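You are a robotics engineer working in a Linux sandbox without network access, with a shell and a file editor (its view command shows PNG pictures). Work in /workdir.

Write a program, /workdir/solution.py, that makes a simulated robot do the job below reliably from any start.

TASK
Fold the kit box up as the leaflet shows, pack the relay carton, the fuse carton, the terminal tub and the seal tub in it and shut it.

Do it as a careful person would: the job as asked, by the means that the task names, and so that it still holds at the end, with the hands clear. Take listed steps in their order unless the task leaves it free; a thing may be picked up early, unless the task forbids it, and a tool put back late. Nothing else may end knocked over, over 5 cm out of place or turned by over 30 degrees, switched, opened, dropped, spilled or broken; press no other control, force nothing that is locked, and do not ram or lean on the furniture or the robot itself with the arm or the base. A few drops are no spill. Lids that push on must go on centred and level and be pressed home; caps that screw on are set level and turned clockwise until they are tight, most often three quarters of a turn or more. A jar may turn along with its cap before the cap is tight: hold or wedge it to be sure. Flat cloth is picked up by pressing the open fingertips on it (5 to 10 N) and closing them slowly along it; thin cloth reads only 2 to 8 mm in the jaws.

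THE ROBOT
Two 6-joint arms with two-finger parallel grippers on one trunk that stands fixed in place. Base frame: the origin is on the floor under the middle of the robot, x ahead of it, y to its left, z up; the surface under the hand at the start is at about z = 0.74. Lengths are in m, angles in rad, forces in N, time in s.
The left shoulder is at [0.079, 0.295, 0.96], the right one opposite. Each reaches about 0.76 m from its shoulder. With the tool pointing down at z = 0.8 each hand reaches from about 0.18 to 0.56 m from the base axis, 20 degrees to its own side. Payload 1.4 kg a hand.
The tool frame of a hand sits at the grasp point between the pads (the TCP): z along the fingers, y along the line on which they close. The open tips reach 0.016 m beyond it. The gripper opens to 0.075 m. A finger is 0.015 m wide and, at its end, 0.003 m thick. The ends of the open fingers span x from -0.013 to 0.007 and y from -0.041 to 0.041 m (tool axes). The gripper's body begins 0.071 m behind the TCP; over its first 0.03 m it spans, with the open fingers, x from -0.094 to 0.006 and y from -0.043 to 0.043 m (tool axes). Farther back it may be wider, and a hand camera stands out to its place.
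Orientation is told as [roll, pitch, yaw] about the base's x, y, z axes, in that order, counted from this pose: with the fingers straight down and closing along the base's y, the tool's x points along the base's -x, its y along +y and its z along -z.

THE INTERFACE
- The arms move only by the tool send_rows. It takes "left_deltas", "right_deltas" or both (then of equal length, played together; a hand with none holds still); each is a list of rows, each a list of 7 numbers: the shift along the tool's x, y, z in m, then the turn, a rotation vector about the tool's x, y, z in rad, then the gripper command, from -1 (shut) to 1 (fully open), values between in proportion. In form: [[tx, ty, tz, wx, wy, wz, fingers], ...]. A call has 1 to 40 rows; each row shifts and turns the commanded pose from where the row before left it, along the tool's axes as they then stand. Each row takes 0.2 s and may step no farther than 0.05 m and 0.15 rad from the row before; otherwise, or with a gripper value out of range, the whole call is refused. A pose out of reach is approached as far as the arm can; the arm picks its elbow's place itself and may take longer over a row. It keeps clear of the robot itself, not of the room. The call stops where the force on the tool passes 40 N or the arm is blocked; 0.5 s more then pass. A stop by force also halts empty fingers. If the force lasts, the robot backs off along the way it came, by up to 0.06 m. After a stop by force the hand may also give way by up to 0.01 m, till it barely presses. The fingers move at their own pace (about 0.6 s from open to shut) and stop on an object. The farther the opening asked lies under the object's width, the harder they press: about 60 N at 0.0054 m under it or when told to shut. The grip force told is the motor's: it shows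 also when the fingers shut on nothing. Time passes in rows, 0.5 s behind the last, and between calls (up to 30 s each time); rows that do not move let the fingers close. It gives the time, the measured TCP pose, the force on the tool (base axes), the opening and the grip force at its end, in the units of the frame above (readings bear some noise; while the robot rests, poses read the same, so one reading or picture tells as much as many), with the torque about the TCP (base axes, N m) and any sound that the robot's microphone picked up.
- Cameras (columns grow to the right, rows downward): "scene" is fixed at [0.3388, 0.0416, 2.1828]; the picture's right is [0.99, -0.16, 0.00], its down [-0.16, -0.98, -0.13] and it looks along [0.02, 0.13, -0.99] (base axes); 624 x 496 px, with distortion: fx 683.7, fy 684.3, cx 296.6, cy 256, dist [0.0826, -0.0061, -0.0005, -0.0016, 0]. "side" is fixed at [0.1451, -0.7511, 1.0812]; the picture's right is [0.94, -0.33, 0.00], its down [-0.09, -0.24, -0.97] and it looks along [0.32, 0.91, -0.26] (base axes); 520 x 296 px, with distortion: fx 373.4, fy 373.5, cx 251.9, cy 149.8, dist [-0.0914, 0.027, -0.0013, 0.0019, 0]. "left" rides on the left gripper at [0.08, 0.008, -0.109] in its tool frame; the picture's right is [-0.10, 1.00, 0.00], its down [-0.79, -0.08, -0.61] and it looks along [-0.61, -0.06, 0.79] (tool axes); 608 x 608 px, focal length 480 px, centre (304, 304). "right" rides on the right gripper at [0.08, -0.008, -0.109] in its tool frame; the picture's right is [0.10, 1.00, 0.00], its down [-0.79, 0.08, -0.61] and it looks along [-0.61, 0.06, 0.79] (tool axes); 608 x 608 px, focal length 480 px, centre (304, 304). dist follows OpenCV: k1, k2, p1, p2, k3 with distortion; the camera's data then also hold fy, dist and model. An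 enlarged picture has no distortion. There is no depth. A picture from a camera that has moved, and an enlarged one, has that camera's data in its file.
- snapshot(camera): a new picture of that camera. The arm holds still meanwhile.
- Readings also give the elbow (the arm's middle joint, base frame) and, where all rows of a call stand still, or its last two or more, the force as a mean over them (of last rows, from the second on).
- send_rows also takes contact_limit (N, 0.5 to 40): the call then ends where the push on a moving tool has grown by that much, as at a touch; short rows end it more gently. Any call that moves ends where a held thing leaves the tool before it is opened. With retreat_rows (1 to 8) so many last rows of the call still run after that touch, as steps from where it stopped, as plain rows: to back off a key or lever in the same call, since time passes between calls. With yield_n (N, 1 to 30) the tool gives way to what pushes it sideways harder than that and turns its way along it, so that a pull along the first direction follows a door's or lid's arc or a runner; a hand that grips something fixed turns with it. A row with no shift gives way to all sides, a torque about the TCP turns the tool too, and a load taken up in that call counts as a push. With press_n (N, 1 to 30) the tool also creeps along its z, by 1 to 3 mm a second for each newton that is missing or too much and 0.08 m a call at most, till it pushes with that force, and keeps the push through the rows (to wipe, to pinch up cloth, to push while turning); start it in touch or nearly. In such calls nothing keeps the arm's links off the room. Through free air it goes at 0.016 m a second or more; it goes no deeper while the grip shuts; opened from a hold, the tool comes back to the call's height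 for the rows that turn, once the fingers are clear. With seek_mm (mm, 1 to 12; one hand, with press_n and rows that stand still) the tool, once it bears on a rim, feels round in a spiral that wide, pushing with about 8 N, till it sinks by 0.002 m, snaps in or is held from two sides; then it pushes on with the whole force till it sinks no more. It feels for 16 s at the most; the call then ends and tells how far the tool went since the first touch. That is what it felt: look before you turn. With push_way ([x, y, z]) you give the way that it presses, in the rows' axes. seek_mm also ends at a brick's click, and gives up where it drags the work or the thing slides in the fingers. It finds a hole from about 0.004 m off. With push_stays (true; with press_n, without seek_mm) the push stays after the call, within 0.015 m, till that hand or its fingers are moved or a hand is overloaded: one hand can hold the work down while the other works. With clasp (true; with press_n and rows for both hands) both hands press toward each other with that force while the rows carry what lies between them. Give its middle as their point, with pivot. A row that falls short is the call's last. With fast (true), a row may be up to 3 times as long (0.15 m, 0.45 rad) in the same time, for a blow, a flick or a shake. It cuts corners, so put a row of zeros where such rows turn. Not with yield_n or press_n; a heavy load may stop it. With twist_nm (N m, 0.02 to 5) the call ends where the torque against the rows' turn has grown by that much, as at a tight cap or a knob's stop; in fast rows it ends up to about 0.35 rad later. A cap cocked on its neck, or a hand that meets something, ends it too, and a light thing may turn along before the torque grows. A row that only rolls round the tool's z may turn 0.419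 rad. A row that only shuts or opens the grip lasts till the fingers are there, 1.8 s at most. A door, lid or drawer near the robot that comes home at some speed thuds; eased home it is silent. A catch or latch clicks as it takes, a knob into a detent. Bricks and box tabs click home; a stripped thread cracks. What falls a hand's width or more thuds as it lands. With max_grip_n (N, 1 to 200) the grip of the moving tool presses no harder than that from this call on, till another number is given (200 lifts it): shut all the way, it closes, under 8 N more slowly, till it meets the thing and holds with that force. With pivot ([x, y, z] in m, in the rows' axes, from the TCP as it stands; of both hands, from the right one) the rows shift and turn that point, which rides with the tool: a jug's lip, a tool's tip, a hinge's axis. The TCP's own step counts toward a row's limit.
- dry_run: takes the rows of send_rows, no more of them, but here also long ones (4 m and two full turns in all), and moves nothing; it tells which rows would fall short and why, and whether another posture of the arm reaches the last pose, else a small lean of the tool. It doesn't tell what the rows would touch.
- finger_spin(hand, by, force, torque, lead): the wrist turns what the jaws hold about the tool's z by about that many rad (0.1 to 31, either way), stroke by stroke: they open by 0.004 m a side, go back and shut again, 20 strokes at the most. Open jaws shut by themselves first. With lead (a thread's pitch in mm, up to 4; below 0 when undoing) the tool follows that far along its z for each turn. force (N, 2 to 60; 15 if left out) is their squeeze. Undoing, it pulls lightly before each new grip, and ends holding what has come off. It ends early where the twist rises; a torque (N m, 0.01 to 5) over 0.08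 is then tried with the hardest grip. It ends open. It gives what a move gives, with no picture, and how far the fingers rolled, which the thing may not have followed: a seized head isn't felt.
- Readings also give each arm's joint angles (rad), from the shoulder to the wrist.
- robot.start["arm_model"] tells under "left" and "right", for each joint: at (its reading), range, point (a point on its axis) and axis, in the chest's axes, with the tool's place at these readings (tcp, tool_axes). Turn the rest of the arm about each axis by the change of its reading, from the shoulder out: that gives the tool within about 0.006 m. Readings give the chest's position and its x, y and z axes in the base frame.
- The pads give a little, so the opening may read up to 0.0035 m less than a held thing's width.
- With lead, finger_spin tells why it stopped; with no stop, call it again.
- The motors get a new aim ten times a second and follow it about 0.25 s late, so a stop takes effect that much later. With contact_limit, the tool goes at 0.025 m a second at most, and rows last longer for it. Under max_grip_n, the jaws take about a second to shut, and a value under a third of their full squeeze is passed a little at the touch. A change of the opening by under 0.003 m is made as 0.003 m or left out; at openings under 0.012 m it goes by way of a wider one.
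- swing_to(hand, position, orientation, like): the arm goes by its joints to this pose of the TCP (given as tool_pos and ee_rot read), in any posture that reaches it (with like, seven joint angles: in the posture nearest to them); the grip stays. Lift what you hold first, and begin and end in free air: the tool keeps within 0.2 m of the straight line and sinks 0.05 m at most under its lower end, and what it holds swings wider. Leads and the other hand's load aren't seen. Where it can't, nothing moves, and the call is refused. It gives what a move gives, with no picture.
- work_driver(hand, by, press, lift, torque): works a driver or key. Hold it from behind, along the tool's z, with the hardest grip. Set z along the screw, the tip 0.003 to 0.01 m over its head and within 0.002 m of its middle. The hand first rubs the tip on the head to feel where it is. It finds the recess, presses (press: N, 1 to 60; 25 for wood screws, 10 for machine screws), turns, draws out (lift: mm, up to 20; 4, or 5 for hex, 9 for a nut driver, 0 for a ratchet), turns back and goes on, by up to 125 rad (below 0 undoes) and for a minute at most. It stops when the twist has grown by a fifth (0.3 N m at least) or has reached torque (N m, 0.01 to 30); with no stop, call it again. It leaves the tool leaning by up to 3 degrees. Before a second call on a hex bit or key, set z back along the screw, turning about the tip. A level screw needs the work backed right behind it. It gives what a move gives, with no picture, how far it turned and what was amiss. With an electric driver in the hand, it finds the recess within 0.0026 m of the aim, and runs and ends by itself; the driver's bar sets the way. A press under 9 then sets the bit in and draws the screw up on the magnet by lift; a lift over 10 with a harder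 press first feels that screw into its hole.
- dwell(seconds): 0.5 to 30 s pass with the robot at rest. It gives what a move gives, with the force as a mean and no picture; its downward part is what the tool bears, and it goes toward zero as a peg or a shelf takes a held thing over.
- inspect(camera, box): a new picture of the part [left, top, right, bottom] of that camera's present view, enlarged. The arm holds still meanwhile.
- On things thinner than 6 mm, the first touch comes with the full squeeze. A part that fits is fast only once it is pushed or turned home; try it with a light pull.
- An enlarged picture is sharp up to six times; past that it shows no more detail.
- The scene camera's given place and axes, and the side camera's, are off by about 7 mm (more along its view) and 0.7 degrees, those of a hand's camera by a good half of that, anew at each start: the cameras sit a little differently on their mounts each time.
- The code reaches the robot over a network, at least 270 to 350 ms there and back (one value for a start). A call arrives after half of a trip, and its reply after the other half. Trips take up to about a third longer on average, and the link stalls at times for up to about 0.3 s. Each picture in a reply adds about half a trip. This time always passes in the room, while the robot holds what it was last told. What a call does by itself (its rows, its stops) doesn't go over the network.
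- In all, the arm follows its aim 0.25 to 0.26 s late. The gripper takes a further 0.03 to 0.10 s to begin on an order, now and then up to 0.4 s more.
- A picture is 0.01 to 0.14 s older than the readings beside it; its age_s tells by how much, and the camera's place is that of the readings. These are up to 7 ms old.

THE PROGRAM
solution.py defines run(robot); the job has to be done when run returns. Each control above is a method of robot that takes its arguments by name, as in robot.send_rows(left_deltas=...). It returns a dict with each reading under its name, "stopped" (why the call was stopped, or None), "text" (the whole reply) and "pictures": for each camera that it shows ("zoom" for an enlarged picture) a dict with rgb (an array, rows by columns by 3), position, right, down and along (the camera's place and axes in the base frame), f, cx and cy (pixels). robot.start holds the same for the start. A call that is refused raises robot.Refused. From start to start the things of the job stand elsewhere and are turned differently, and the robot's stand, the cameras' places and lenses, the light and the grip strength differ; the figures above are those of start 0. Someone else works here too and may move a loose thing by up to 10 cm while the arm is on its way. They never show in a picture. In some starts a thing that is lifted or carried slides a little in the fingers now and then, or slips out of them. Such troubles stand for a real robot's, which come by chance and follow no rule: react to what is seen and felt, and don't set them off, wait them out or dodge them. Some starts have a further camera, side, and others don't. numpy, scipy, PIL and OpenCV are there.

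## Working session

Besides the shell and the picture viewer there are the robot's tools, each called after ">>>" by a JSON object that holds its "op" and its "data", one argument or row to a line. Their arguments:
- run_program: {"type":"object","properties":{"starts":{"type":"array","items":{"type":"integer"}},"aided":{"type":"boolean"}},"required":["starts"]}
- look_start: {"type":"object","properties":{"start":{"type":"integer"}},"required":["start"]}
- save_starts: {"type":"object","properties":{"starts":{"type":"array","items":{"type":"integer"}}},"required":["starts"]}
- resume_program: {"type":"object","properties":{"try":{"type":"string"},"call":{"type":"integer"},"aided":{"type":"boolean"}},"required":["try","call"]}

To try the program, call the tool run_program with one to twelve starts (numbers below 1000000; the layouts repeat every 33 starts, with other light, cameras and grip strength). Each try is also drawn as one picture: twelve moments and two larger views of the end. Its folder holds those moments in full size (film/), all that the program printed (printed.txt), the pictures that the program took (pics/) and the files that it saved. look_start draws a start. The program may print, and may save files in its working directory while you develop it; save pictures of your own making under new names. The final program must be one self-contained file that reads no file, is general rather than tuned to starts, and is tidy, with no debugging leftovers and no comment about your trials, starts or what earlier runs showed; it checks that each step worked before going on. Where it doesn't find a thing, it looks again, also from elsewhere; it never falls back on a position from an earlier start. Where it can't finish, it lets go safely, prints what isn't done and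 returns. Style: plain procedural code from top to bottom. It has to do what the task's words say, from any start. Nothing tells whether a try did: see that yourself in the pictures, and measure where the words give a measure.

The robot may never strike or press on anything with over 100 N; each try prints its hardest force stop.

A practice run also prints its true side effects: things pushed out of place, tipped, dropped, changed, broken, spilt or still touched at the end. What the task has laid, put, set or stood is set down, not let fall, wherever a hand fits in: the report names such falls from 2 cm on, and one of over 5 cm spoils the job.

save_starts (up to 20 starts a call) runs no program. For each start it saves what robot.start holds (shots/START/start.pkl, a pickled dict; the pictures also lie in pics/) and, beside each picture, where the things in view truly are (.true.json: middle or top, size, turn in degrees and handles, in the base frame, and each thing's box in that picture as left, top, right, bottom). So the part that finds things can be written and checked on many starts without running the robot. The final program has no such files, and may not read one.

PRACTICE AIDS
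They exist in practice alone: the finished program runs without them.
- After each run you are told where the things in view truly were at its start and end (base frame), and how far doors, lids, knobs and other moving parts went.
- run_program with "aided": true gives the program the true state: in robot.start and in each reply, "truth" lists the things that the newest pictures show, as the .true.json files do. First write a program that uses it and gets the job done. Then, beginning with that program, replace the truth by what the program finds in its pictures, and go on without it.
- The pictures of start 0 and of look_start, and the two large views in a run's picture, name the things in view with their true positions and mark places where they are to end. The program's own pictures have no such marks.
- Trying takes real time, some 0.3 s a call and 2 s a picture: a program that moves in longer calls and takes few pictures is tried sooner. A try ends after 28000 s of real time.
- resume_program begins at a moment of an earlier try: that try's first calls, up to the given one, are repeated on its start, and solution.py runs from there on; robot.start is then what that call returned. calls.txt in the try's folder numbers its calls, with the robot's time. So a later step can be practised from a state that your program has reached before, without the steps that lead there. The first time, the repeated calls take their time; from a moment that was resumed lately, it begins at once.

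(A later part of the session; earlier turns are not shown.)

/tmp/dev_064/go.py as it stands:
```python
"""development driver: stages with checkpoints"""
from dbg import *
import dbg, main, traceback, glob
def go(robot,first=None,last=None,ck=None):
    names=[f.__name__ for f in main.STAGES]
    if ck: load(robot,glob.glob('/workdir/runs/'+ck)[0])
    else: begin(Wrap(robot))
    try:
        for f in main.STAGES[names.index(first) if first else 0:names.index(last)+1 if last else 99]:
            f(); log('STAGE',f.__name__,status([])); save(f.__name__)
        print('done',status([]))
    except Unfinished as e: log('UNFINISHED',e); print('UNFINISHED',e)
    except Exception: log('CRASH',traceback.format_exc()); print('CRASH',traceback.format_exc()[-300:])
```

```bash
cd /workdir; cp /tmp/solution_dev.py solution.py; cat solution.py; wc -l dev/*.py
```

```text
import sys; sys.path.insert(0,'/workdir/dev')
from go import *
def run(robot): go(robot)
    83 dev/box.py
    29 dev/clash.py
   952 dev/core.py
   105 dev/dbg.py
    23 dev/exp.py
    78 dev/fake.py
    25 dev/go.py
   268 dev/items.py
    48 dev/kin.py
   132 dev/main.py
   225 dev/moves.py
   532 dev/steps.py
  2500 total
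```

```bash
cd /workdir; cat dev/core.py
```

```text
import collections
import contextlib
import re
import types
import cv2
import numpy as np
from scipy.ndimage import map_coordinates
from scipy.spatial import cKDTree
from scipy.spatial.transform import Rotation

S = types.SimpleNamespace()
HANDS = ('left', 'right')
SIGN = {'left': -1, 'right': 1}
OTHER = {'left': 'right', 'right': 'left'}
UP = np.array([0, 0, 1.0])
TABLE = 0.74
MM = 0.001
DEG = np.pi / 180


class Unfinished(Exception):
    """A step could not be done."""


class Lost(Exception):
    """The box is not where, or not as, it was expected, or a hand ran into something."""


# ---------------------------------------------------------------- poses

def sin(degrees):
    return np.sin(degrees * DEG)


def cos(degrees):
    return np.cos(degrees * DEG)


def rx(a):
    c, s = np.cos(a), np.sin(a)
    return np.array([[1, 0, 0], [0, c, -s], [0, s, c]])


def ry(a):
    c, s = np.cos(a), np.sin(a)
    return np.array([[c, 0, s], [0, 1, 0], [-s, 0, c]])


def rz(a):
    c, s = np.cos(a), np.sin(a)
    return np.array([[c, -s, 0], [s, c, 0], [0, 0, 1]])


def rotmat(v):
    return cv2.Rodrigues(np.array(v, float))[0]


def rotvec(R):
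    return Rotation.from_matrix(R).as_rotvec()


def frame(R=np.eye(3), p=(0, 0, 0)):
    M = np.eye(4)
    M[:3, :3], M[:3, 3] = R, p
    return M


def inv(M):
    return frame(M[:3, :3].T, -M[:3, :3].T @ M[:3, 3])


def apply(M, p):
    return np.asarray(p, float) @ M[:3, :3].T + M[:3, 3]


def shifted(M, d):
    return frame(M[:3, :3], M[:3, 3] + d)


def between(A, B, s):
    turn = rotvec(A[:3, :3].T @ B[:3, :3])
    return frame(A[:3, :3] @ rotmat(s * turn), A[:3, 3] + s * (B[:3, 3] - A[:3, 3]))


def apart(A, B):
    return np.linalg.norm(A[:3, 3] - B[:3, 3]), np.linalg.norm(rotvec(A[:3, :3].T @ B[:3, :3]))


def unit(v):
    return v / np.maximum(np.linalg.norm(v, axis=-1, keepdims=True), 1e-12)


def wrap(a):
    return (a + np.pi) % (2 * np.pi) - np.pi


# ---------------------------------------------------------------- the arms
# Joint angles count from "upper arm upright, forearm level, tool down", alike for both arms.

DOWN = np.diag([-1.0, 1, -1])
SHOULDER = {'left': np.array([0.06, 0.3, 0.96]), 'right': np.array([0.06, -0.3, 0.96])}
Q_LOW = np.array([-2.0, -1.535, -1.535, -3.106, -1.535, -2.059])
Q_HIGH = np.array([2.0, 2.059, 1.483, -0.035, 1.535, 2.059])
UPPER, FORE = 0.264, np.hypot(0.245, 0.06)
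WRIST_TO_TCP = np.array([-0.044, 0, -0.1663])
FRICTION_LAG = np.array([0.004, 0.013, 0.008, 0.005, 0.008, 0.006])
STIFFNESS = np.array([72.0, 75, 70, 8.7, 9, 9])
PLAY = 0.003
MOST_LAG = 0.222  # a joint that trails its aim by much more counts as blocked
TIP = frame(p=(0.001, 0, 0.016))


def links(hand, q):
    """Tool pose, and a point and the axis of each joint."""
    R1 = rz(q[0])
    p2 = SHOULDER[hand] + R1 @ [0.02, 0, 0]
    p3 = p2 + R1 @ ry(q[1]) @ [0, 0, UPPER]
    p4 = p3 + R1 @ ry(q[1] + q[2]) @ [0.245, 0, 0.06]
    R4 = R1 @ ry(q[1] + q[2] + q[3])
    wrist = p4 + R4 @ [0, 0, -0.074]
    R6 = R4 @ rx(-q[4]) @ rz(-q[5])
    points = np.array([SHOULDER[hand], p2, p3, p4, wrist, wrist])
    axes = np.array([R1[:, 2], R1[:, 1], R1[:, 1], R1[:, 1], -R4[:, 0], -R6[:, 2]])
    return frame(R6 @ DOWN, wrist + R6 @ WRIST_TO_TCP), points, axes


def fk(hand, q):
    return links(hand, q)[0]


def ik(hand, M):
    R6 = M[:3, :3] @ DOWN
    w = M[:3, 3] - R6 @ WRIST_TO_TCP - SHOULDER[hand]
    q1 = np.arctan2(w[1], w[0])
    L = rz(-q1) @ R6
    pitch, side, roll = np.arctan2(L[0, 2], L[2, 2]), np.arcsin(np.clip(L[1, 2], -1, 1)), -np.arctan2(L[1, 0], L[1, 1])
    x, z = np.hypot(w[0], w[1]) - 0.02 + 0.074 * np.sin(pitch), w[2] + 0.074 * np.cos(pitch)
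    d = np.hypot(x, z)
    q2 = np.arctan2(x, z) - np.arccos(np.clip((UPPER ** 2 + d * d - FORE ** 2) / (2 * UPPER * d), -1, 1))
    elbow = np.arccos(np.clip((UPPER ** 2 + FORE ** 2 - d * d) / (2 * UPPER * FORE), -1, 1))
    q3 = np.pi - elbow - np.arctan2(0.245, 0.06)
    return np.array([q1, q2, q3, pitch - q2 - q3, side, roll])


def push_torques(hand, q, force):
    """The joint torques with which the fingertips push with this force."""
    M, points, axes = links(hand, q)
    return np.cross(axes, apply(M, TIP[:3, 3]) - points) @ force


def weight_torques(hand, q):
    M, points, axes = links(hand, q)
    centres = np.array([(points[1] + points[2]) / 2, (points[2] + points[3]) / 2, points[3], points[4],
                        apply(M, [-0.044, 0, -0.1])])
    loads = 9.8 * np.array([1.5, 1.0, 0.45, 0.35, 0.8])
    moments = [loads[max(j - 1, 0):] @ (centres[max(j - 1, 0):] - points[j]) for j in range(6)]
    return np.array([m[0] * a[1] - m[1] * a[0] for m, a in zip(moments, axes)])


# ---------------------------------------------------------------- the blank (mm; +y points to the lid)

def mirrored(outline):
    return [(-x, y) for x, y in outline[::-1]]


def both_halves(outline):
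    return outline + mirrored(outline)


CARD = 0.003
SIDE = [(86.5, -63.2), (129.3, -63.2), (129.3, 63.2), (86.5, 63.2)]
FRONT_EAR = [(89.3, -63.2), (89.3, -118), (117.3, -118), (127.2, -98.4), (127.2, -63.2)]
BACK_EAR = [(89.3, 63.2), (127.2, 63.2), (127.2, 93.8), (117.3, 113.4), (89.3, 113.4)]
WING = [(82.2, 116), (88.5, 117.3), (95.5, 121.8), (103, 129.7), (110, 141), (116.6, 154.2), (116.6, 212.5), (82.2, 226)]
SLOT = [(29.2, -61.3), (29.2, -56.8), (65.6, -56.8), (65.6, -61.3)]
PANELS = {  # parent, a point of the crease, its axis, outline
    'base': ('base', (0, 0), (0, 0), both_halves([(86.5, -66.5), (86.5, 66.5)])),
    'rside': ('base', (86.5, 0), (0, -1), SIDE),
    'lside': ('base', (-86.5, 0), (0, 1), mirrored(SIDE)),
    'rfe': ('rside', (0, -63.2), (-1, 0), FRONT_EAR),
    'lfe': ('lside', (0, -63.2), (-1, 0), mirrored(FRONT_EAR)),
    'rbe': ('rside', (0, 63.2), (1, 0), BACK_EAR),
    'lbe': ('lside', (0, 63.2), (1, 0), mirrored(BACK_EAR)),
    'front': ('base', (0, -66.5), (-1, 0), both_halves([(87.6, -109.5), (87.6, -71), (86.3, -66.5)])),
    'top': ('front', (0, -109.5), (-1, 0), both_halves([(83.4, -116.4), (83.4, -109.5)])),
    'inner': ('top', (0, -116.4), (-1, 0), both_halves([(29.9, -156.2), (31.8, -159.2), (62.8, -159.2),
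                                                        (64.9, -156.2), (80.5, -156.2), (83.4, -116.4)])),
    'back': ('base', (0, 66.5), (1, 0), both_halves([(86.2, 66.5), (86.2, 109.8)])),
    'lid': ('back', (0, 109.8), (1, 0), both_halves([(82.2, 109.8), (82.2, 232.7)])),
    'rwing': ('lid', (82.2, 0), (0, -1), WING),
    'lwing': ('lid', (-82.2, 0), (0, 1), mirrored(WING)),
    'flap': ('lid', (0, 232.7), (1, 0), both_halves([(77, 232.7), (65.5, 267.3)])),
}
NAMES = list(PANELS)
PARENT = [NAMES.index(p[0]) for p in PANELS.values()]
CREASE_AT = np.array([(*p[1], 0) for p in PANELS.values()]) * MM
CREASE_AXIS = np.array([(*p[2], 0) for p in PANELS.values()], float)
OUTLINES = [np.array(p[3]) * MM for p in PANELS.values()]
SLOTS = [np.array(SLOT) * MM, np.array(mirrored(SLOT)) * MM]
CARRIED_BY = np.zeros((len(NAMES), len(NAMES)))
for _i in range(1, len(NAMES)):
    CARRIED_BY[_i] = CARRIED_BY[PARENT[_i]]
    CARRIED_BY[_i, _i] = 1


def panel_frames(B, angles):
    """For each panel, the map from the flat blank to the room."""
    F = [B]
    for i in range(1, len(NAMES)):
        R = rotmat(CREASE_AXIS[i] * angles[i - 1])
        F.append(F[PARENT[i]] @ frame(R, CREASE_AT[i] - R @ CREASE_AT[i]))
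    return np.array(F)


def rim_points(step):
    panel, point, normal = [], [], []
    for i, outline in list(enumerate(OUTLINES)) + [(0, slot) for slot in SLOTS]:
        for a, b in zip(outline, np.roll(outline, -1, 0)):
            n = max(1, int(np.linalg.norm(b - a) / step))
            along = unit(b - a)
            for s in (np.arange(n) + 0.5) / n:
                panel.append(i)
                point.append([*(a + s * (b - a)), 0])
                normal.append([along[1], -along[0], 0])
    return np.array(panel), np.array(point), np.array(normal)


RIM_PANEL, RIM_POINT, RIM_NORMAL = rim_points(0.002)


def rim_in_room(F):
    return np.einsum('nij,nj->ni', F[RIM_PANEL, :3, :3], RIM_POINT) + F[RIM_PANEL, :3, 3]


def within(outline, xy):
    a, b = outline[None], np.roll(outline, -1, 0)[None]
    x, y = xy[:, :1], xy[:, 1:2]
    crossing = a[..., 0] + (b[..., 0] - a[..., 0]) * (y - a[..., 1]) / (b[..., 1] - a[..., 1] + 1e-15)
    return (((a[..., 1] > y) != (b[..., 1] > y)) & (x < crossing)).sum(1) % 2 == 1


def first_hit(F, eye, X):
    """Share of the way from the eye to each point at which card is met (inf: none)."""
    best = np.full(len(X), np.inf)
    for i, outline in enumerate(OUTLINES):
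        o, d = apply(inv(F[i]), eye), (X - eye) @ F[i, :3, :3]
        low, high = outline.min(0), outline.max(0)
        for z in (-CARD / 2, 0, CARD / 2):
            s = (z - o[2]) / (d[:, 2] + 1e-12)
            xy = o[:2] + s[:, None] * d[:, :2]
            k = np.nonzero((s > 0) & (s < best) & (xy > low).all(1) & (xy < high).all(1))[0]
            k = k[within(outline, xy[k])]
            if i == 0:
                k = k[~(within(SLOTS[0], xy[k]) | within(SLOTS[1], xy[k]))]
            best[k] = s[k]
    return best


# ---------------------------------------------------------------- what is estimated
# One Gaussian holds the box's pose, its fold angles, the scene camera's error and the arms' errors.

BOX, FOLDS, SCENE = slice(0, 6), slice(6, 20), slice(20, 26)
ARM = {'left': slice(26, 59), 'right': slice(59, 92)}
MOUNT, OFFSET, SAG, SLACK, LENS, WANDER = (slice(0, 6), slice(6, 12), slice(12, 15), slice(15, 21), slice(21, 27),
                                           slice(27, 33))
WANDER_SIGMA = 0.002


def start_estimate():
    mean, sigma = np.zeros(33), np.zeros(33)
    sigma[MOUNT] = [0.02, 0.02, 0.01, 0.01, 0.01, 0.005]
    sigma[OFFSET] = [0.02, 0.02, 0.02, 0.07, 0.04, 0.06]
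    mean[SAG], sigma[SAG] = [0, 0.004, 0.008], [0.002, 0.003, 0.006]
    mean[SLACK], sigma[SLACK] = [0.003, 0.001, 0.001, 0.001, 0.002, 0.0015], 0.0012
    sigma[LENS] = [0.003] * 3 + [0.006] * 3
    sigma[WANDER] = WANDER_SIGMA
    S.x = np.r_[0.4, 0, TABLE + CARD / 2, np.zeros(23), mean, mean]
    S.P = np.diag(np.r_[1, 1, 1e-4, 1e-3, 1e-3, 1, [0.003] * 14, [0.006] * 3 + [0.01] * 3, sigma, sigma] ** 2)


def box_pose(x=None):
    x = S.x if x is None else x
    return frame(rotmat([x[3], x[4], 0]) @ rz(x[5]), x[:3])


def fold(name):
    return S.x[5 + NAMES.index(name)] / DEG


def expect(name, degrees, doubt):
    """Forget what is known of a fold, and expect it about here."""
    i = 5 + NAMES.index(name)
    S.P[i, :] = S.P[:, i] = 0
    S.x[i], S.P[i, i] = degrees * DEG, (doubt * DEG) ** 2


def box_may_have_moved(shift, turn):
    for i, doubt in ((0, shift), (1, shift), (5, turn)):
        S.P[i, i] += doubt ** 2


def joint_errors(e, hand, q, slack):
    sag = np.r_[0, e[SAG], 0, 0] * weight_torques(hand, q)
    return e[OFFSET] + e[WANDER] + sag - e[SLACK] * slack


def mount(e):
    return frame(rotmat(e[MOUNT][3:]), e[MOUNT][:3])


def tool(hand, x=None):
    """Where the tool truly is."""
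    e, q = (S.x if x is None else x)[ARM[hand]], S.q[hand]
    return mount(e) @ fk(hand, q + joint_errors(e, hand, q, S.slack[hand]))


def tip(hand):
    """The tool's frame, moved to the middle between the fingertips."""
    return tool(hand) @ TIP


def joints_for(hand, M, slack=np.zeros(6)):
    """The joint readings that truly put the fingertips at M."""
    e = S.x[ARM[hand]]
    true = ik(hand, inv(mount(e)) @ M @ inv(TIP))
    return true - joint_errors(e, hand, true - e[OFFSET], slack)


def camera_pose(camera, picture, x):
    u, _, v = np.linalg.svd(np.stack([picture['right'], picture['down'], picture['along']], 1))
    told = frame(u @ v, picture['position'])
    if camera == 'scene':
        return told @ frame(rotmat(x[SCENE][3:]), x[SCENE][:3])
    lens = x[ARM[camera]][LENS]
    return tool(camera, x) @ CAMERA_ON_TOOL[camera] @ frame(rotmat(lens[3:]), lens[:3])


def camera_on_tool(side):
    along = unit(np.array([-0.6092, -0.0596 * side, 0.7908]))
    right = unit(np.cross([0, 0, 1], along)) * -1
    return frame(np.stack([right, np.cross(along, right), along], 1), [0.0801, 0.0078 * side, -0.1092])


CAMERA_ON_TOOL = {'left': camera_on_tool(1), 'right': camera_on_tool(-1)}


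def camera_jacobian(camera, picture, x):
    C, J = camera_pose(camera, picture, x), np.zeros((6, len(x)))
    block = SCENE if camera == 'scene' else ARM[camera]
    for i in range(block.start, block.stop):
        moved = x.copy()
        moved[i] += 1e-5
        D = camera_pose(camera, picture, moved)
        W = D[:3, :3] @ C[:3, :3].T
        J[:, i] = np.r_[D[:3, 3] - C[:3, 3], W[2, 1], W[0, 2], W[1, 0]] / 1e-5
    return J


def project(picture, C, X):
    c = (X - C[:3, 3]) @ C[:3, :3]
    z = np.maximum(c[..., 2], 1e-3)
    x, y = c[..., 0] / z, c[..., 1] / z
    if 'dist' in picture:
        k1, k2, p1, p2, k3 = picture['dist']
        r = np.minimum(x * x + y * y, 1.5)
        g = 1 + r * (k1 + r * (k2 + r * k3))
        x, y = x * g + 2 * p1 * x * y + p2 * (r + 2 * x * x), y * g + p1 * (r + 2 * y * y) + 2 * p2 * x * y
    return np.stack([picture['cx'] + picture['f'] * x, picture['cy'] + picture.get('fy', picture['f']) * y], -1) - 0.5


def fuse(H, residual):
    """Kalman update with residuals that are scaled to unit noise."""
    gain = S.P @ H.T @ np.linalg.inv(H @ S.P @ H.T + np.eye(len(H)))
    S.x = S.x + gain @ residual
    S.P = S.P - gain @ H @ S.P
    S.P = (S.P + S.P.T) / 2


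# ---------------------------------------------------------------- pictures

def hues(camera, picture):
    """Smoothed picture, its log red/green and blue/green with the colour cast taken out, and its brightness."""
    image = cv2.GaussianBlur(picture['rgb'].astype(np.float32), (0, 0), 0.8)
    red, blue = (np.log((image[..., k] + 4) / (image[..., 1] + 4)) for k in (0, 2))
    bench = (red < -0.13) & (red > -0.42) & (abs(blue + 0.17) < 0.2) & (image[..., 1] > 55)
    if bench.mean() > 0.08:
        S.cast[camera] = np.median(red[bench]) + 0.25, np.median(blue[bench]) + 0.18, np.median(image[..., 1][bench])
    cast = S.cast.get(camera, (0, 0, 100))
    return image, red - cast[0], blue - cast[1], image[..., 1] / cast[2]


def gripper_parts(width):
    """The gripper as convex lumps of points in the tool's frame."""
    def lump(xs, ys, zs):
        return np.array([(x, y, z) for x in xs for y in ys for z in zs], float)
    parts = [lump((-101, 7), (-44, 44), (-66, -92)), lump((-76, -12), (-32, 32), (-92, -200)),
             lump((-15, 100), (-22, 22), (-112, -140))]
    cuts = [(16, -5, 2.2), (-12, -30, 7), (-30, -46, 13), (-44, -62, 19), (-57, -96, 27), (-68, -98, 33)]
    for side in (-1, 1):
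        inner = side * width / MM / 2
        for pair in zip(cuts, cuts[1:]):
            parts.append(np.vstack([lump((x, 7), (inner, inner + side * thick), (z,)) for z, x, thick in pair]))
    return [part * MM for part in parts]


def hands_mask(camera, picture, C):
    mask = np.zeros(picture['rgb'].shape[:2], np.uint8)
    for hand in HANDS:
< truncated lines 409-633 >
...      x = S.x.copy()
            x[5 + NAMES.index(name)] = degrees * DEG
            costs[degrees] = contradiction(x, *sights) + 2 * abs(degrees - fold(name))
        expect(name, min(costs, key=costs.get), 6)


def look(camera, *doubtful):
    """Update the estimate from a new picture, if it can be made to agree with that. Gives whether it can."""
    picture = take_close(apply(box_pose(), [0, 0.05, 0]), 0.24) if camera == 'scene' else take(camera)
    x, P = S.x.copy(), S.P.copy()
    for wary in (1, 2):
        if absorb(camera, picture, wary) and contradiction(S.x, *evidence(camera, picture)) < 150 * wary:
            return True
        S.x, S.P = x.copy(), P.copy()
        if wary == 1:
            guess_folds(doubtful, evidence(camera, picture))
            S.P[FOLDS, FOLDS] += np.diag(np.where(abs(S.x[FOLDS]) > 5 * DEG, 3 * DEG, 0) ** 2)
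            box_may_have_moved(0.005, 0.04)
            if camera in ARM:
                S.P[ARM[camera], ARM[camera]][WANDER, WANDER] += np.eye(6) * 0.006 ** 2
    return False


def look_before(hand):
    """Look at the box with a hand's camera before that hand touches it."""
    if not look(hand):
        raise Lost('the box is not as expected')


def search_box(turn):
    """Search the whole bench for the box as it is folded, turned by up to so many degrees from where it was."""
    half, picture = 95, take('scene')
    _, red, blue, light = hues('scene', picture)
    votes = plan_view('scene', picture, card_mask(red, blue, light) * 1.0 - ((red < -0.12) & (light > 0.4)))
    votes[stand_gaps(PLAN.reshape(-1, 3)).reshape(votes.shape) == 0] = 0
    eye, best = np.array(picture['position']), (-np.inf,)
    for yaw in S.x[5] + np.arange(-turn, turn, 3) * DEG:
        shape = np.zeros((2 * half + 1,) * 2, np.float32)
        for F, outline in zip(panel_frames(frame(rz(yaw), S.x[:3]), S.x[FOLDS]), OUTLINES):
            points = apply(F, np.c_[outline, np.zeros(len(outline))]) - eye
            shadow = eye + points * (TABLE - eye[2]) / points[:, 2:] - S.x[:3]
            cv2.fillPoly(shape, [(shadow[:, :2] / CELL + half).round().astype(np.int32)], 1)
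        shape = 2 * shape - cv2.dilate(shape, np.ones((11, 11)))
        _, score, _, where = cv2.minMaxLoc(cv2.matchTemplate(votes, shape / abs(shape).sum(), cv2.TM_CCORR))
        best = max(best, (score, *PLAN[where[1] + half, where[0] + half, :2], wrap(yaw)))
    for i, value, doubt in zip((0, 1, 5), best[1:], (0.02, 0.02, 0.1)):
        S.P[i, :] = S.P[:, i] = 0
        S.x[i], S.P[i, i] = value, doubt ** 2


def absorb_fingertips(hand, picture):
    """Tie the hand camera to the open fingertips that it sees."""
    image = cv2.GaussianBlur(picture['rgb'].astype(np.float32).max(2), (0, 0), 0.8)
    rows, residual = [], []
    for side in (-1, 1):
        corner = np.array([0.0063, side * (S.now[hand + '_gripper_width'] / 2 + 0.0011), 0.0154])

        def pixel(lens):
            return project(picture, CAMERA_ON_TOOL[hand] @ frame(rotmat(lens[3:]), lens[:3]), corner)
        lens = S.x[ARM[hand]][LENS]
        left, top = (pixel(np.zeros(6)) - [60, 55]).astype(int)
        window = image[top:top + 130, left:left + 120]
        level = (np.percentile(window, 8) + np.percentile(window, 70)) / 2
        dark = cv2.morphologyEx((window < level).astype(np.uint8), cv2.MORPH_OPEN, np.ones((3, 3)))
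        _, labels, stats, _ = cv2.connectedComponentsWithStats(dark)
        ys, xs = np.nonzero(labels == 1 + stats[1:, cv2.CC_STAT_AREA].argmax())
        if not 5 < ys.min() < 110 or not 15 < (ys == ys.min() + 20).sum() < 40:
            return False
        seen = np.array([left + xs[ys < ys.min() + 4].mean(), top + ys.min()])
        H = np.zeros((2, len(S.x)))
        H[:, ARM[hand]][:, LENS] = np.stack([(pixel(lens + 1e-5 * e) - pixel(lens)) / 1e-5 for e in np.eye(6)], 1)
        rows.append(H / 0.6)
        residual.append((seen - pixel(lens)) / 0.6)
    H, residual = np.vstack(rows), np.concatenate(residual)
    if residual @ np.linalg.solve(H @ S.P @ H.T + np.eye(4), residual) > 25:
        return False
    fuse(H, residual)
    return True


# ---------------------------------------------------------------- moving

def told_pose(reply, hand):
    return frame(Rotation.from_euler('xyz', reply[hand + '_ee_rot']).as_matrix() @ DOWN, reply[hand + '_tool_pos'])


def note(reply):
    """Take over the readings of a reply."""
    if 'left_tool_pos' not in reply:
        return
    S.now = reply
    S.heard += reply.get('heard') or ''
    for hand in HANDS:
        q = ik(hand, told_pose(reply, hand))
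        moved = q - S.q[hand]
        S.q[hand] = q
        S.slack[hand] = np.clip(S.slack[hand] + moved / PLAY, -1, 1)
        keep = np.exp(-abs(moved).sum() / 0.5)
        i = np.arange(len(S.x))[ARM[hand]][WANDER]
        S.x[i] *= keep
        S.P[i, :] *= keep
        S.P[:, i] *= keep
        S.P[i, i] += (1 - keep ** 2) * WANDER_SIGMA ** 2


def begin(robot):
    S.robot, S.now, S.scene = robot, robot.start, robot.start['pictures']['scene']
    S.rng, S.cast, S.heard = np.random.default_rng(0), {}, ''
    S.items, S.stand, S.edge = {}, frame(p=(9, 0, TABLE)), 0
    S.calibrated = {hand: False for hand in HANDS}
    S.aim = {hand: told_pose(robot.start, hand) for hand in HANDS}
    S.q = {hand: ik(hand, S.aim[hand]) for hand in HANDS}
    S.slack = {hand: np.zeros(6) for hand in HANDS}
    S.goal, S.width, S.adrift = {}, {hand: 75 for hand in HANDS}, set()
    start_estimate()


def play(aims, rest=0, **options):
    """Send each hand through its list of (commanded tool pose, opening)."""
    tracks = {hand: [] for hand in aims}
    count = max(len(steps) for steps in aims.values())
    steps = {hand: [(S.aim[hand], 0)] + aims[hand] + aims[hand][-1:] * (count - len(aims[hand])) for hand in aims}
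    for k in range(count):
        gaps = [apart(steps[hand][k][0], steps[hand][k + 1][0]) for hand in aims]
        n = int(max(max(d / 0.048, a / 0.14) for d, a in gaps)) + 1
        for hand in aims:
            (A, _), (B, width) = steps[hand][k:k + 2]
            tracks[hand] += [(between(A, B, (i + 1) / n), width) for i in range(n)]
    tracks = {hand: track + track[-1:] * rest for hand, track in tracks.items()}
    for first in range(0, len(next(iter(tracks.values()))), 40):
        rows = {}
        for hand, track in tracks.items():
            rows[hand + '_deltas'] = []
            for M, width in track[first:first + 40]:
                D = inv(S.aim[hand]) @ M
                rows[hand + '_deltas'].append([float(v) for v in (*D[:3, 3], *rotvec(D[:3, :3]), width / 37.5 - 1)])
                S.aim[hand], S.width[hand] = M, width
        reply = S.robot.send_rows(**rows, **options)
        note(reply)
        for hand, track in tracks.items():
            lag = ik(hand, S.aim[hand]) - S.q[hand]
            way = np.array([ik(hand, M) for M, _ in track[first:first + 40]])
            S.slack[hand] = np.where(np.ptp(way, axis=0) > 0.03, np.clip(lag / FRICTION_LAG * 2, -1, 1), S.slack[hand])
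        stopped = reply['stopped'] or ''
        left_over = {hand: [(S.aim[hand], S.width[hand])] for hand in HANDS}
        for hand in HANDS:
            if stopped or hand + ' hand out of reach' in reply['text']:
                S.aim[hand] = told_pose(reply, hand)
                S.adrift.add(hand)
        if 'left the tool' in stopped:
            row = first + int(re.search(r'row (\d+)', stopped).group(1))
            left_over.update({hand: track[row - 1:] for hand, track in tracks.items()})
            return play(left_over, **options)
        if stopped or 'out of reach' in reply['text']:
            S.goal = {hand: goal for hand, goal in S.goal.items() if hand not in aims and not stopped}
            if stopped:
                raise Lost(stopped)
            return


def anchor(hand):
    """A stop leaves the commanded pose in doubt; in free air, command it afresh."""
    if hand in S.adrift:
        R, position = S.aim[hand][:3, :3], S.aim[hand][:3, 3]
        with contextlib.suppress(S.robot.Refused):
            note(S.robot.swing_to(hand=hand, position=position.tolist(), like=S.now[hand + '_joint angles'],
                                  orientation=Rotation.from_matrix(R @ DOWN).as_euler('xyz').tolist()))
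            S.adrift.remove(hand)


Step = collections.namedtuple('Step', 'pose width force', defaults=[np.zeros(3)])


def present(hand):
    return S.goal.get(hand, Step(tip(hand), S.width[hand]))


def follow(paths, speed=0.15, turn=0.6, rest=1, **options):
    """Lead the fingertips along straight lines through the given steps, making up for the joints' friction and give."""
    count = max(len(path) for path in paths.values())
    corners = {hand: [present(hand)] + path + path[-1:] * (count - len(path)) for hand, path in paths.items()}
    dense = {hand: [] for hand in paths}
    for k in range(count):
        seconds = 0
        for A, B in (c[k:k + 2] for c in corners.values()):
            far, angle = apart(A.pose, B.pose)
            seconds = max(seconds, far / speed, angle / turn, np.linalg.norm(B.force - A.force) / 20,
                          abs(B.width - A.width) / 100)
        n = int(seconds / 0.2) + 1
        for hand, c in corners.items():
            A, B = c[k:k + 2]
            dense[hand] += [Step(between(A.pose, B.pose, s), A.width + s * (B.width - A.width), A.force + s * (B.force - A.force))
                            for s in np.arange(1, n + 1) / n]
    aims = {}
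    for hand, path in dense.items():
        before, lead, aims[hand] = joints_for(hand, corners[hand][0].pose), S.slack[hand].copy(), []
        for step in path:
            q = joints_for(hand, step.pose)
            lead = np.clip(lead + (q - before) / 0.002, -1, 1)
            give = push_torques(hand, q, step.force) / STIFFNESS
            aims[hand].append((fk(hand, q + give + lead * (FRICTION_LAG + S.x[ARM[hand]][SLACK])), np.clip(step.width, 0, 75)))
            before = q
        S.goal[hand] = path[-1]
    play(aims, rest, **options)


def settle(hands, tolerance=0.0008, rounds=5):
    """Nudge the joints until the fingertips rest at their goals. Gives the largest distance left."""
    for k in range(rounds + 1):
        misses = {hand: apart(tip(hand), present(hand).pose)[0] for hand in hands}
        aims = {}
        for hand in hands:
            if misses[hand] > tolerance:
                need = joints_for(hand, present(hand).pose, S.slack[hand]) - S.q[hand]
                lag = ik(hand, S.aim[hand]) - S.q[hand]
                way = np.sign(need)
                unstick = np.clip(0.8 * FRICTION_LAG - way * lag, 0, 1.6 * FRICTION_LAG) + (1 - way * S.slack[hand]) * S.x[ARM[hand]][SLACK]
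                aims[hand] = [(fk(hand, S.q[hand] + lag + need + way * unstick * (abs(need) > 0.0015)), S.width[hand])]
        if not aims or k == rounds:
            return max(misses.values())
        play(aims, 1)


def set_grip(hand, width, **options):
    S.goal[hand] = present(hand)._replace(width=width)
    play({hand: [(S.aim[hand], width)]}, **options)


def attitude(camera, lean_to=0.0, lean=0.0):
    """Fingers down with the hand camera towards one bearing, then the hand leant towards another (degrees)."""
    axis = np.array([-np.sin(lean_to * DEG), np.cos(lean_to * DEG), 0])
    return rotmat(axis * lean * DEG) @ rz((camera - 180) * DEG) @ DOWN


def place_of(x, y, yaw):
    return frame(rz(yaw * DEG), [x, y, TABLE])


def yaw_of(place):
    return np.arctan2(place[1, 0], place[0, 0]) / DEG


def box_place():
    return place_of(S.x[0], S.x[1], S.x[5] / DEG)


def at(x, y, z, R):
    """A fingertip pose over the box: mm in the box's axes, z above the bench."""
    return box_place() @ frame(R, np.array([x, y, z]) * MM)


def hand_points(M, width):
    """Points spread over the gripper with its fingertips at M."""
    shares = np.array([0, 0.25, 0.5])[:, None, None, None]
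    lumps = [(part[None] + shares * (part[:, None] - part[None])).reshape(-1, 3) for part in gripper_parts(width * MM)]
    return apply(M @ inv(TIP), np.vstack(lumps))


def room_gap(points):
    """How far these points stay from the leaflet's stand and from the robot's body."""
    body = np.hypot(np.maximum(points[:, 0] - 0.16, 0), np.maximum(points[:, 2] - 0.87, 0))
    return min(stand_gaps(points).min(), body.min())


def joint_room(hand, M):
    """How far (rad) the arm is from its nearest limit with the fingertips at M."""
    q = joints_for(hand, M)
    return min((q - Q_LOW).min(), (Q_HIGH - q).min(), q[2] + 1.05)


def travel(hand, *goals, speed=0.18):
    """Go along straight lines, turning the hand the way round that the wrist allows."""
    path, before = [], present(hand)
    for goal in goals:
        A, B = joints_for(hand, before.pose), joints_for(hand, goal.pose)
        for s in (1 / 3, 2 / 3) if abs(A - B).max() > 1 else ():
            halfway = frame(fk(hand, A + s * (B - A))[:3, :3], between(before.pose, goal.pose, s)[:3, 3])
            path.append(Step(halfway, before.width + s * (goal.width - before.width)))
        path.append(goal)
        before = goal
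    follow({hand: path}, speed, 0.7)


def withdraw(*hands):
    """Take hands back to the robot, out of the way and out of the view from above."""
    for hand in hands:
        goal = frame(attitude(-SIGN[hand] * 110), [0.2, -SIGN[hand] * 0.31, TABLE + 0.18])
        M, width, _ = present(hand)
        raised = shifted(M, UP * max(TABLE + 0.1 - M[2, 3], 0))
        while joint_room(hand, raised) < 0 and apart(raised, M)[0] < 0.12:
            raised = shifted(raised, 0.01 * unit(SHOULDER[hand] - raised[:3, 3]))
        if apart(M, goal)[0] > 0.01:
            travel(hand, Step(raised, width), Step(goal, 75), speed=0.22)
        anchor(hand)


def release(*hands):
    """Take the force off hands, lower what they carry till it rests, open their fingers and back them off a little."""
    S.goal.clear()
    for hand in hands:
        M, width = tip(hand), S.now[hand + '_gripper_width'] / MM
        if S.width[hand] == 0 and width > 15:
            with contextlib.suppress(Lost):
                follow({hand: [Step(shifted(M, UP * (TABLE + 0.004 - M[2, 3])), 0)]}, contact_limit=10)
        follow({hand: [Step(tip(hand), S.width[hand])]})
    for hand in hands:
        M, width = tip(hand), max(S.now[hand + '_gripper_width'] / MM + 10, 20)
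        set_grip(hand, min(width, 75), rest=3, max_grip_n=200)
        follow({hand: [Step(M @ frame(p=(0, 0, -0.035)), width)]}, 0.08)


def look_out(hand, point):
    """A picture of the bench about a point from a hand's camera."""
    out = (point - SHOULDER[hand]) * [1, 1, 0]
    place = SHOULDER[hand] + unit(out) * np.clip(np.linalg.norm(out) - 0.04, 0.2, 0.4)
    M = frame(attitude(np.arctan2(-out[1], -out[0]) / DEG), [place[0], place[1], TABLE + 0.17])
    while stand_gaps(hand_points(M, 75)).min() < 0.04:
        M = shifted(M, -0.01 * unit(out))
    travel(hand, Step(M, 75), speed=0.22)
    return take(hand)
```

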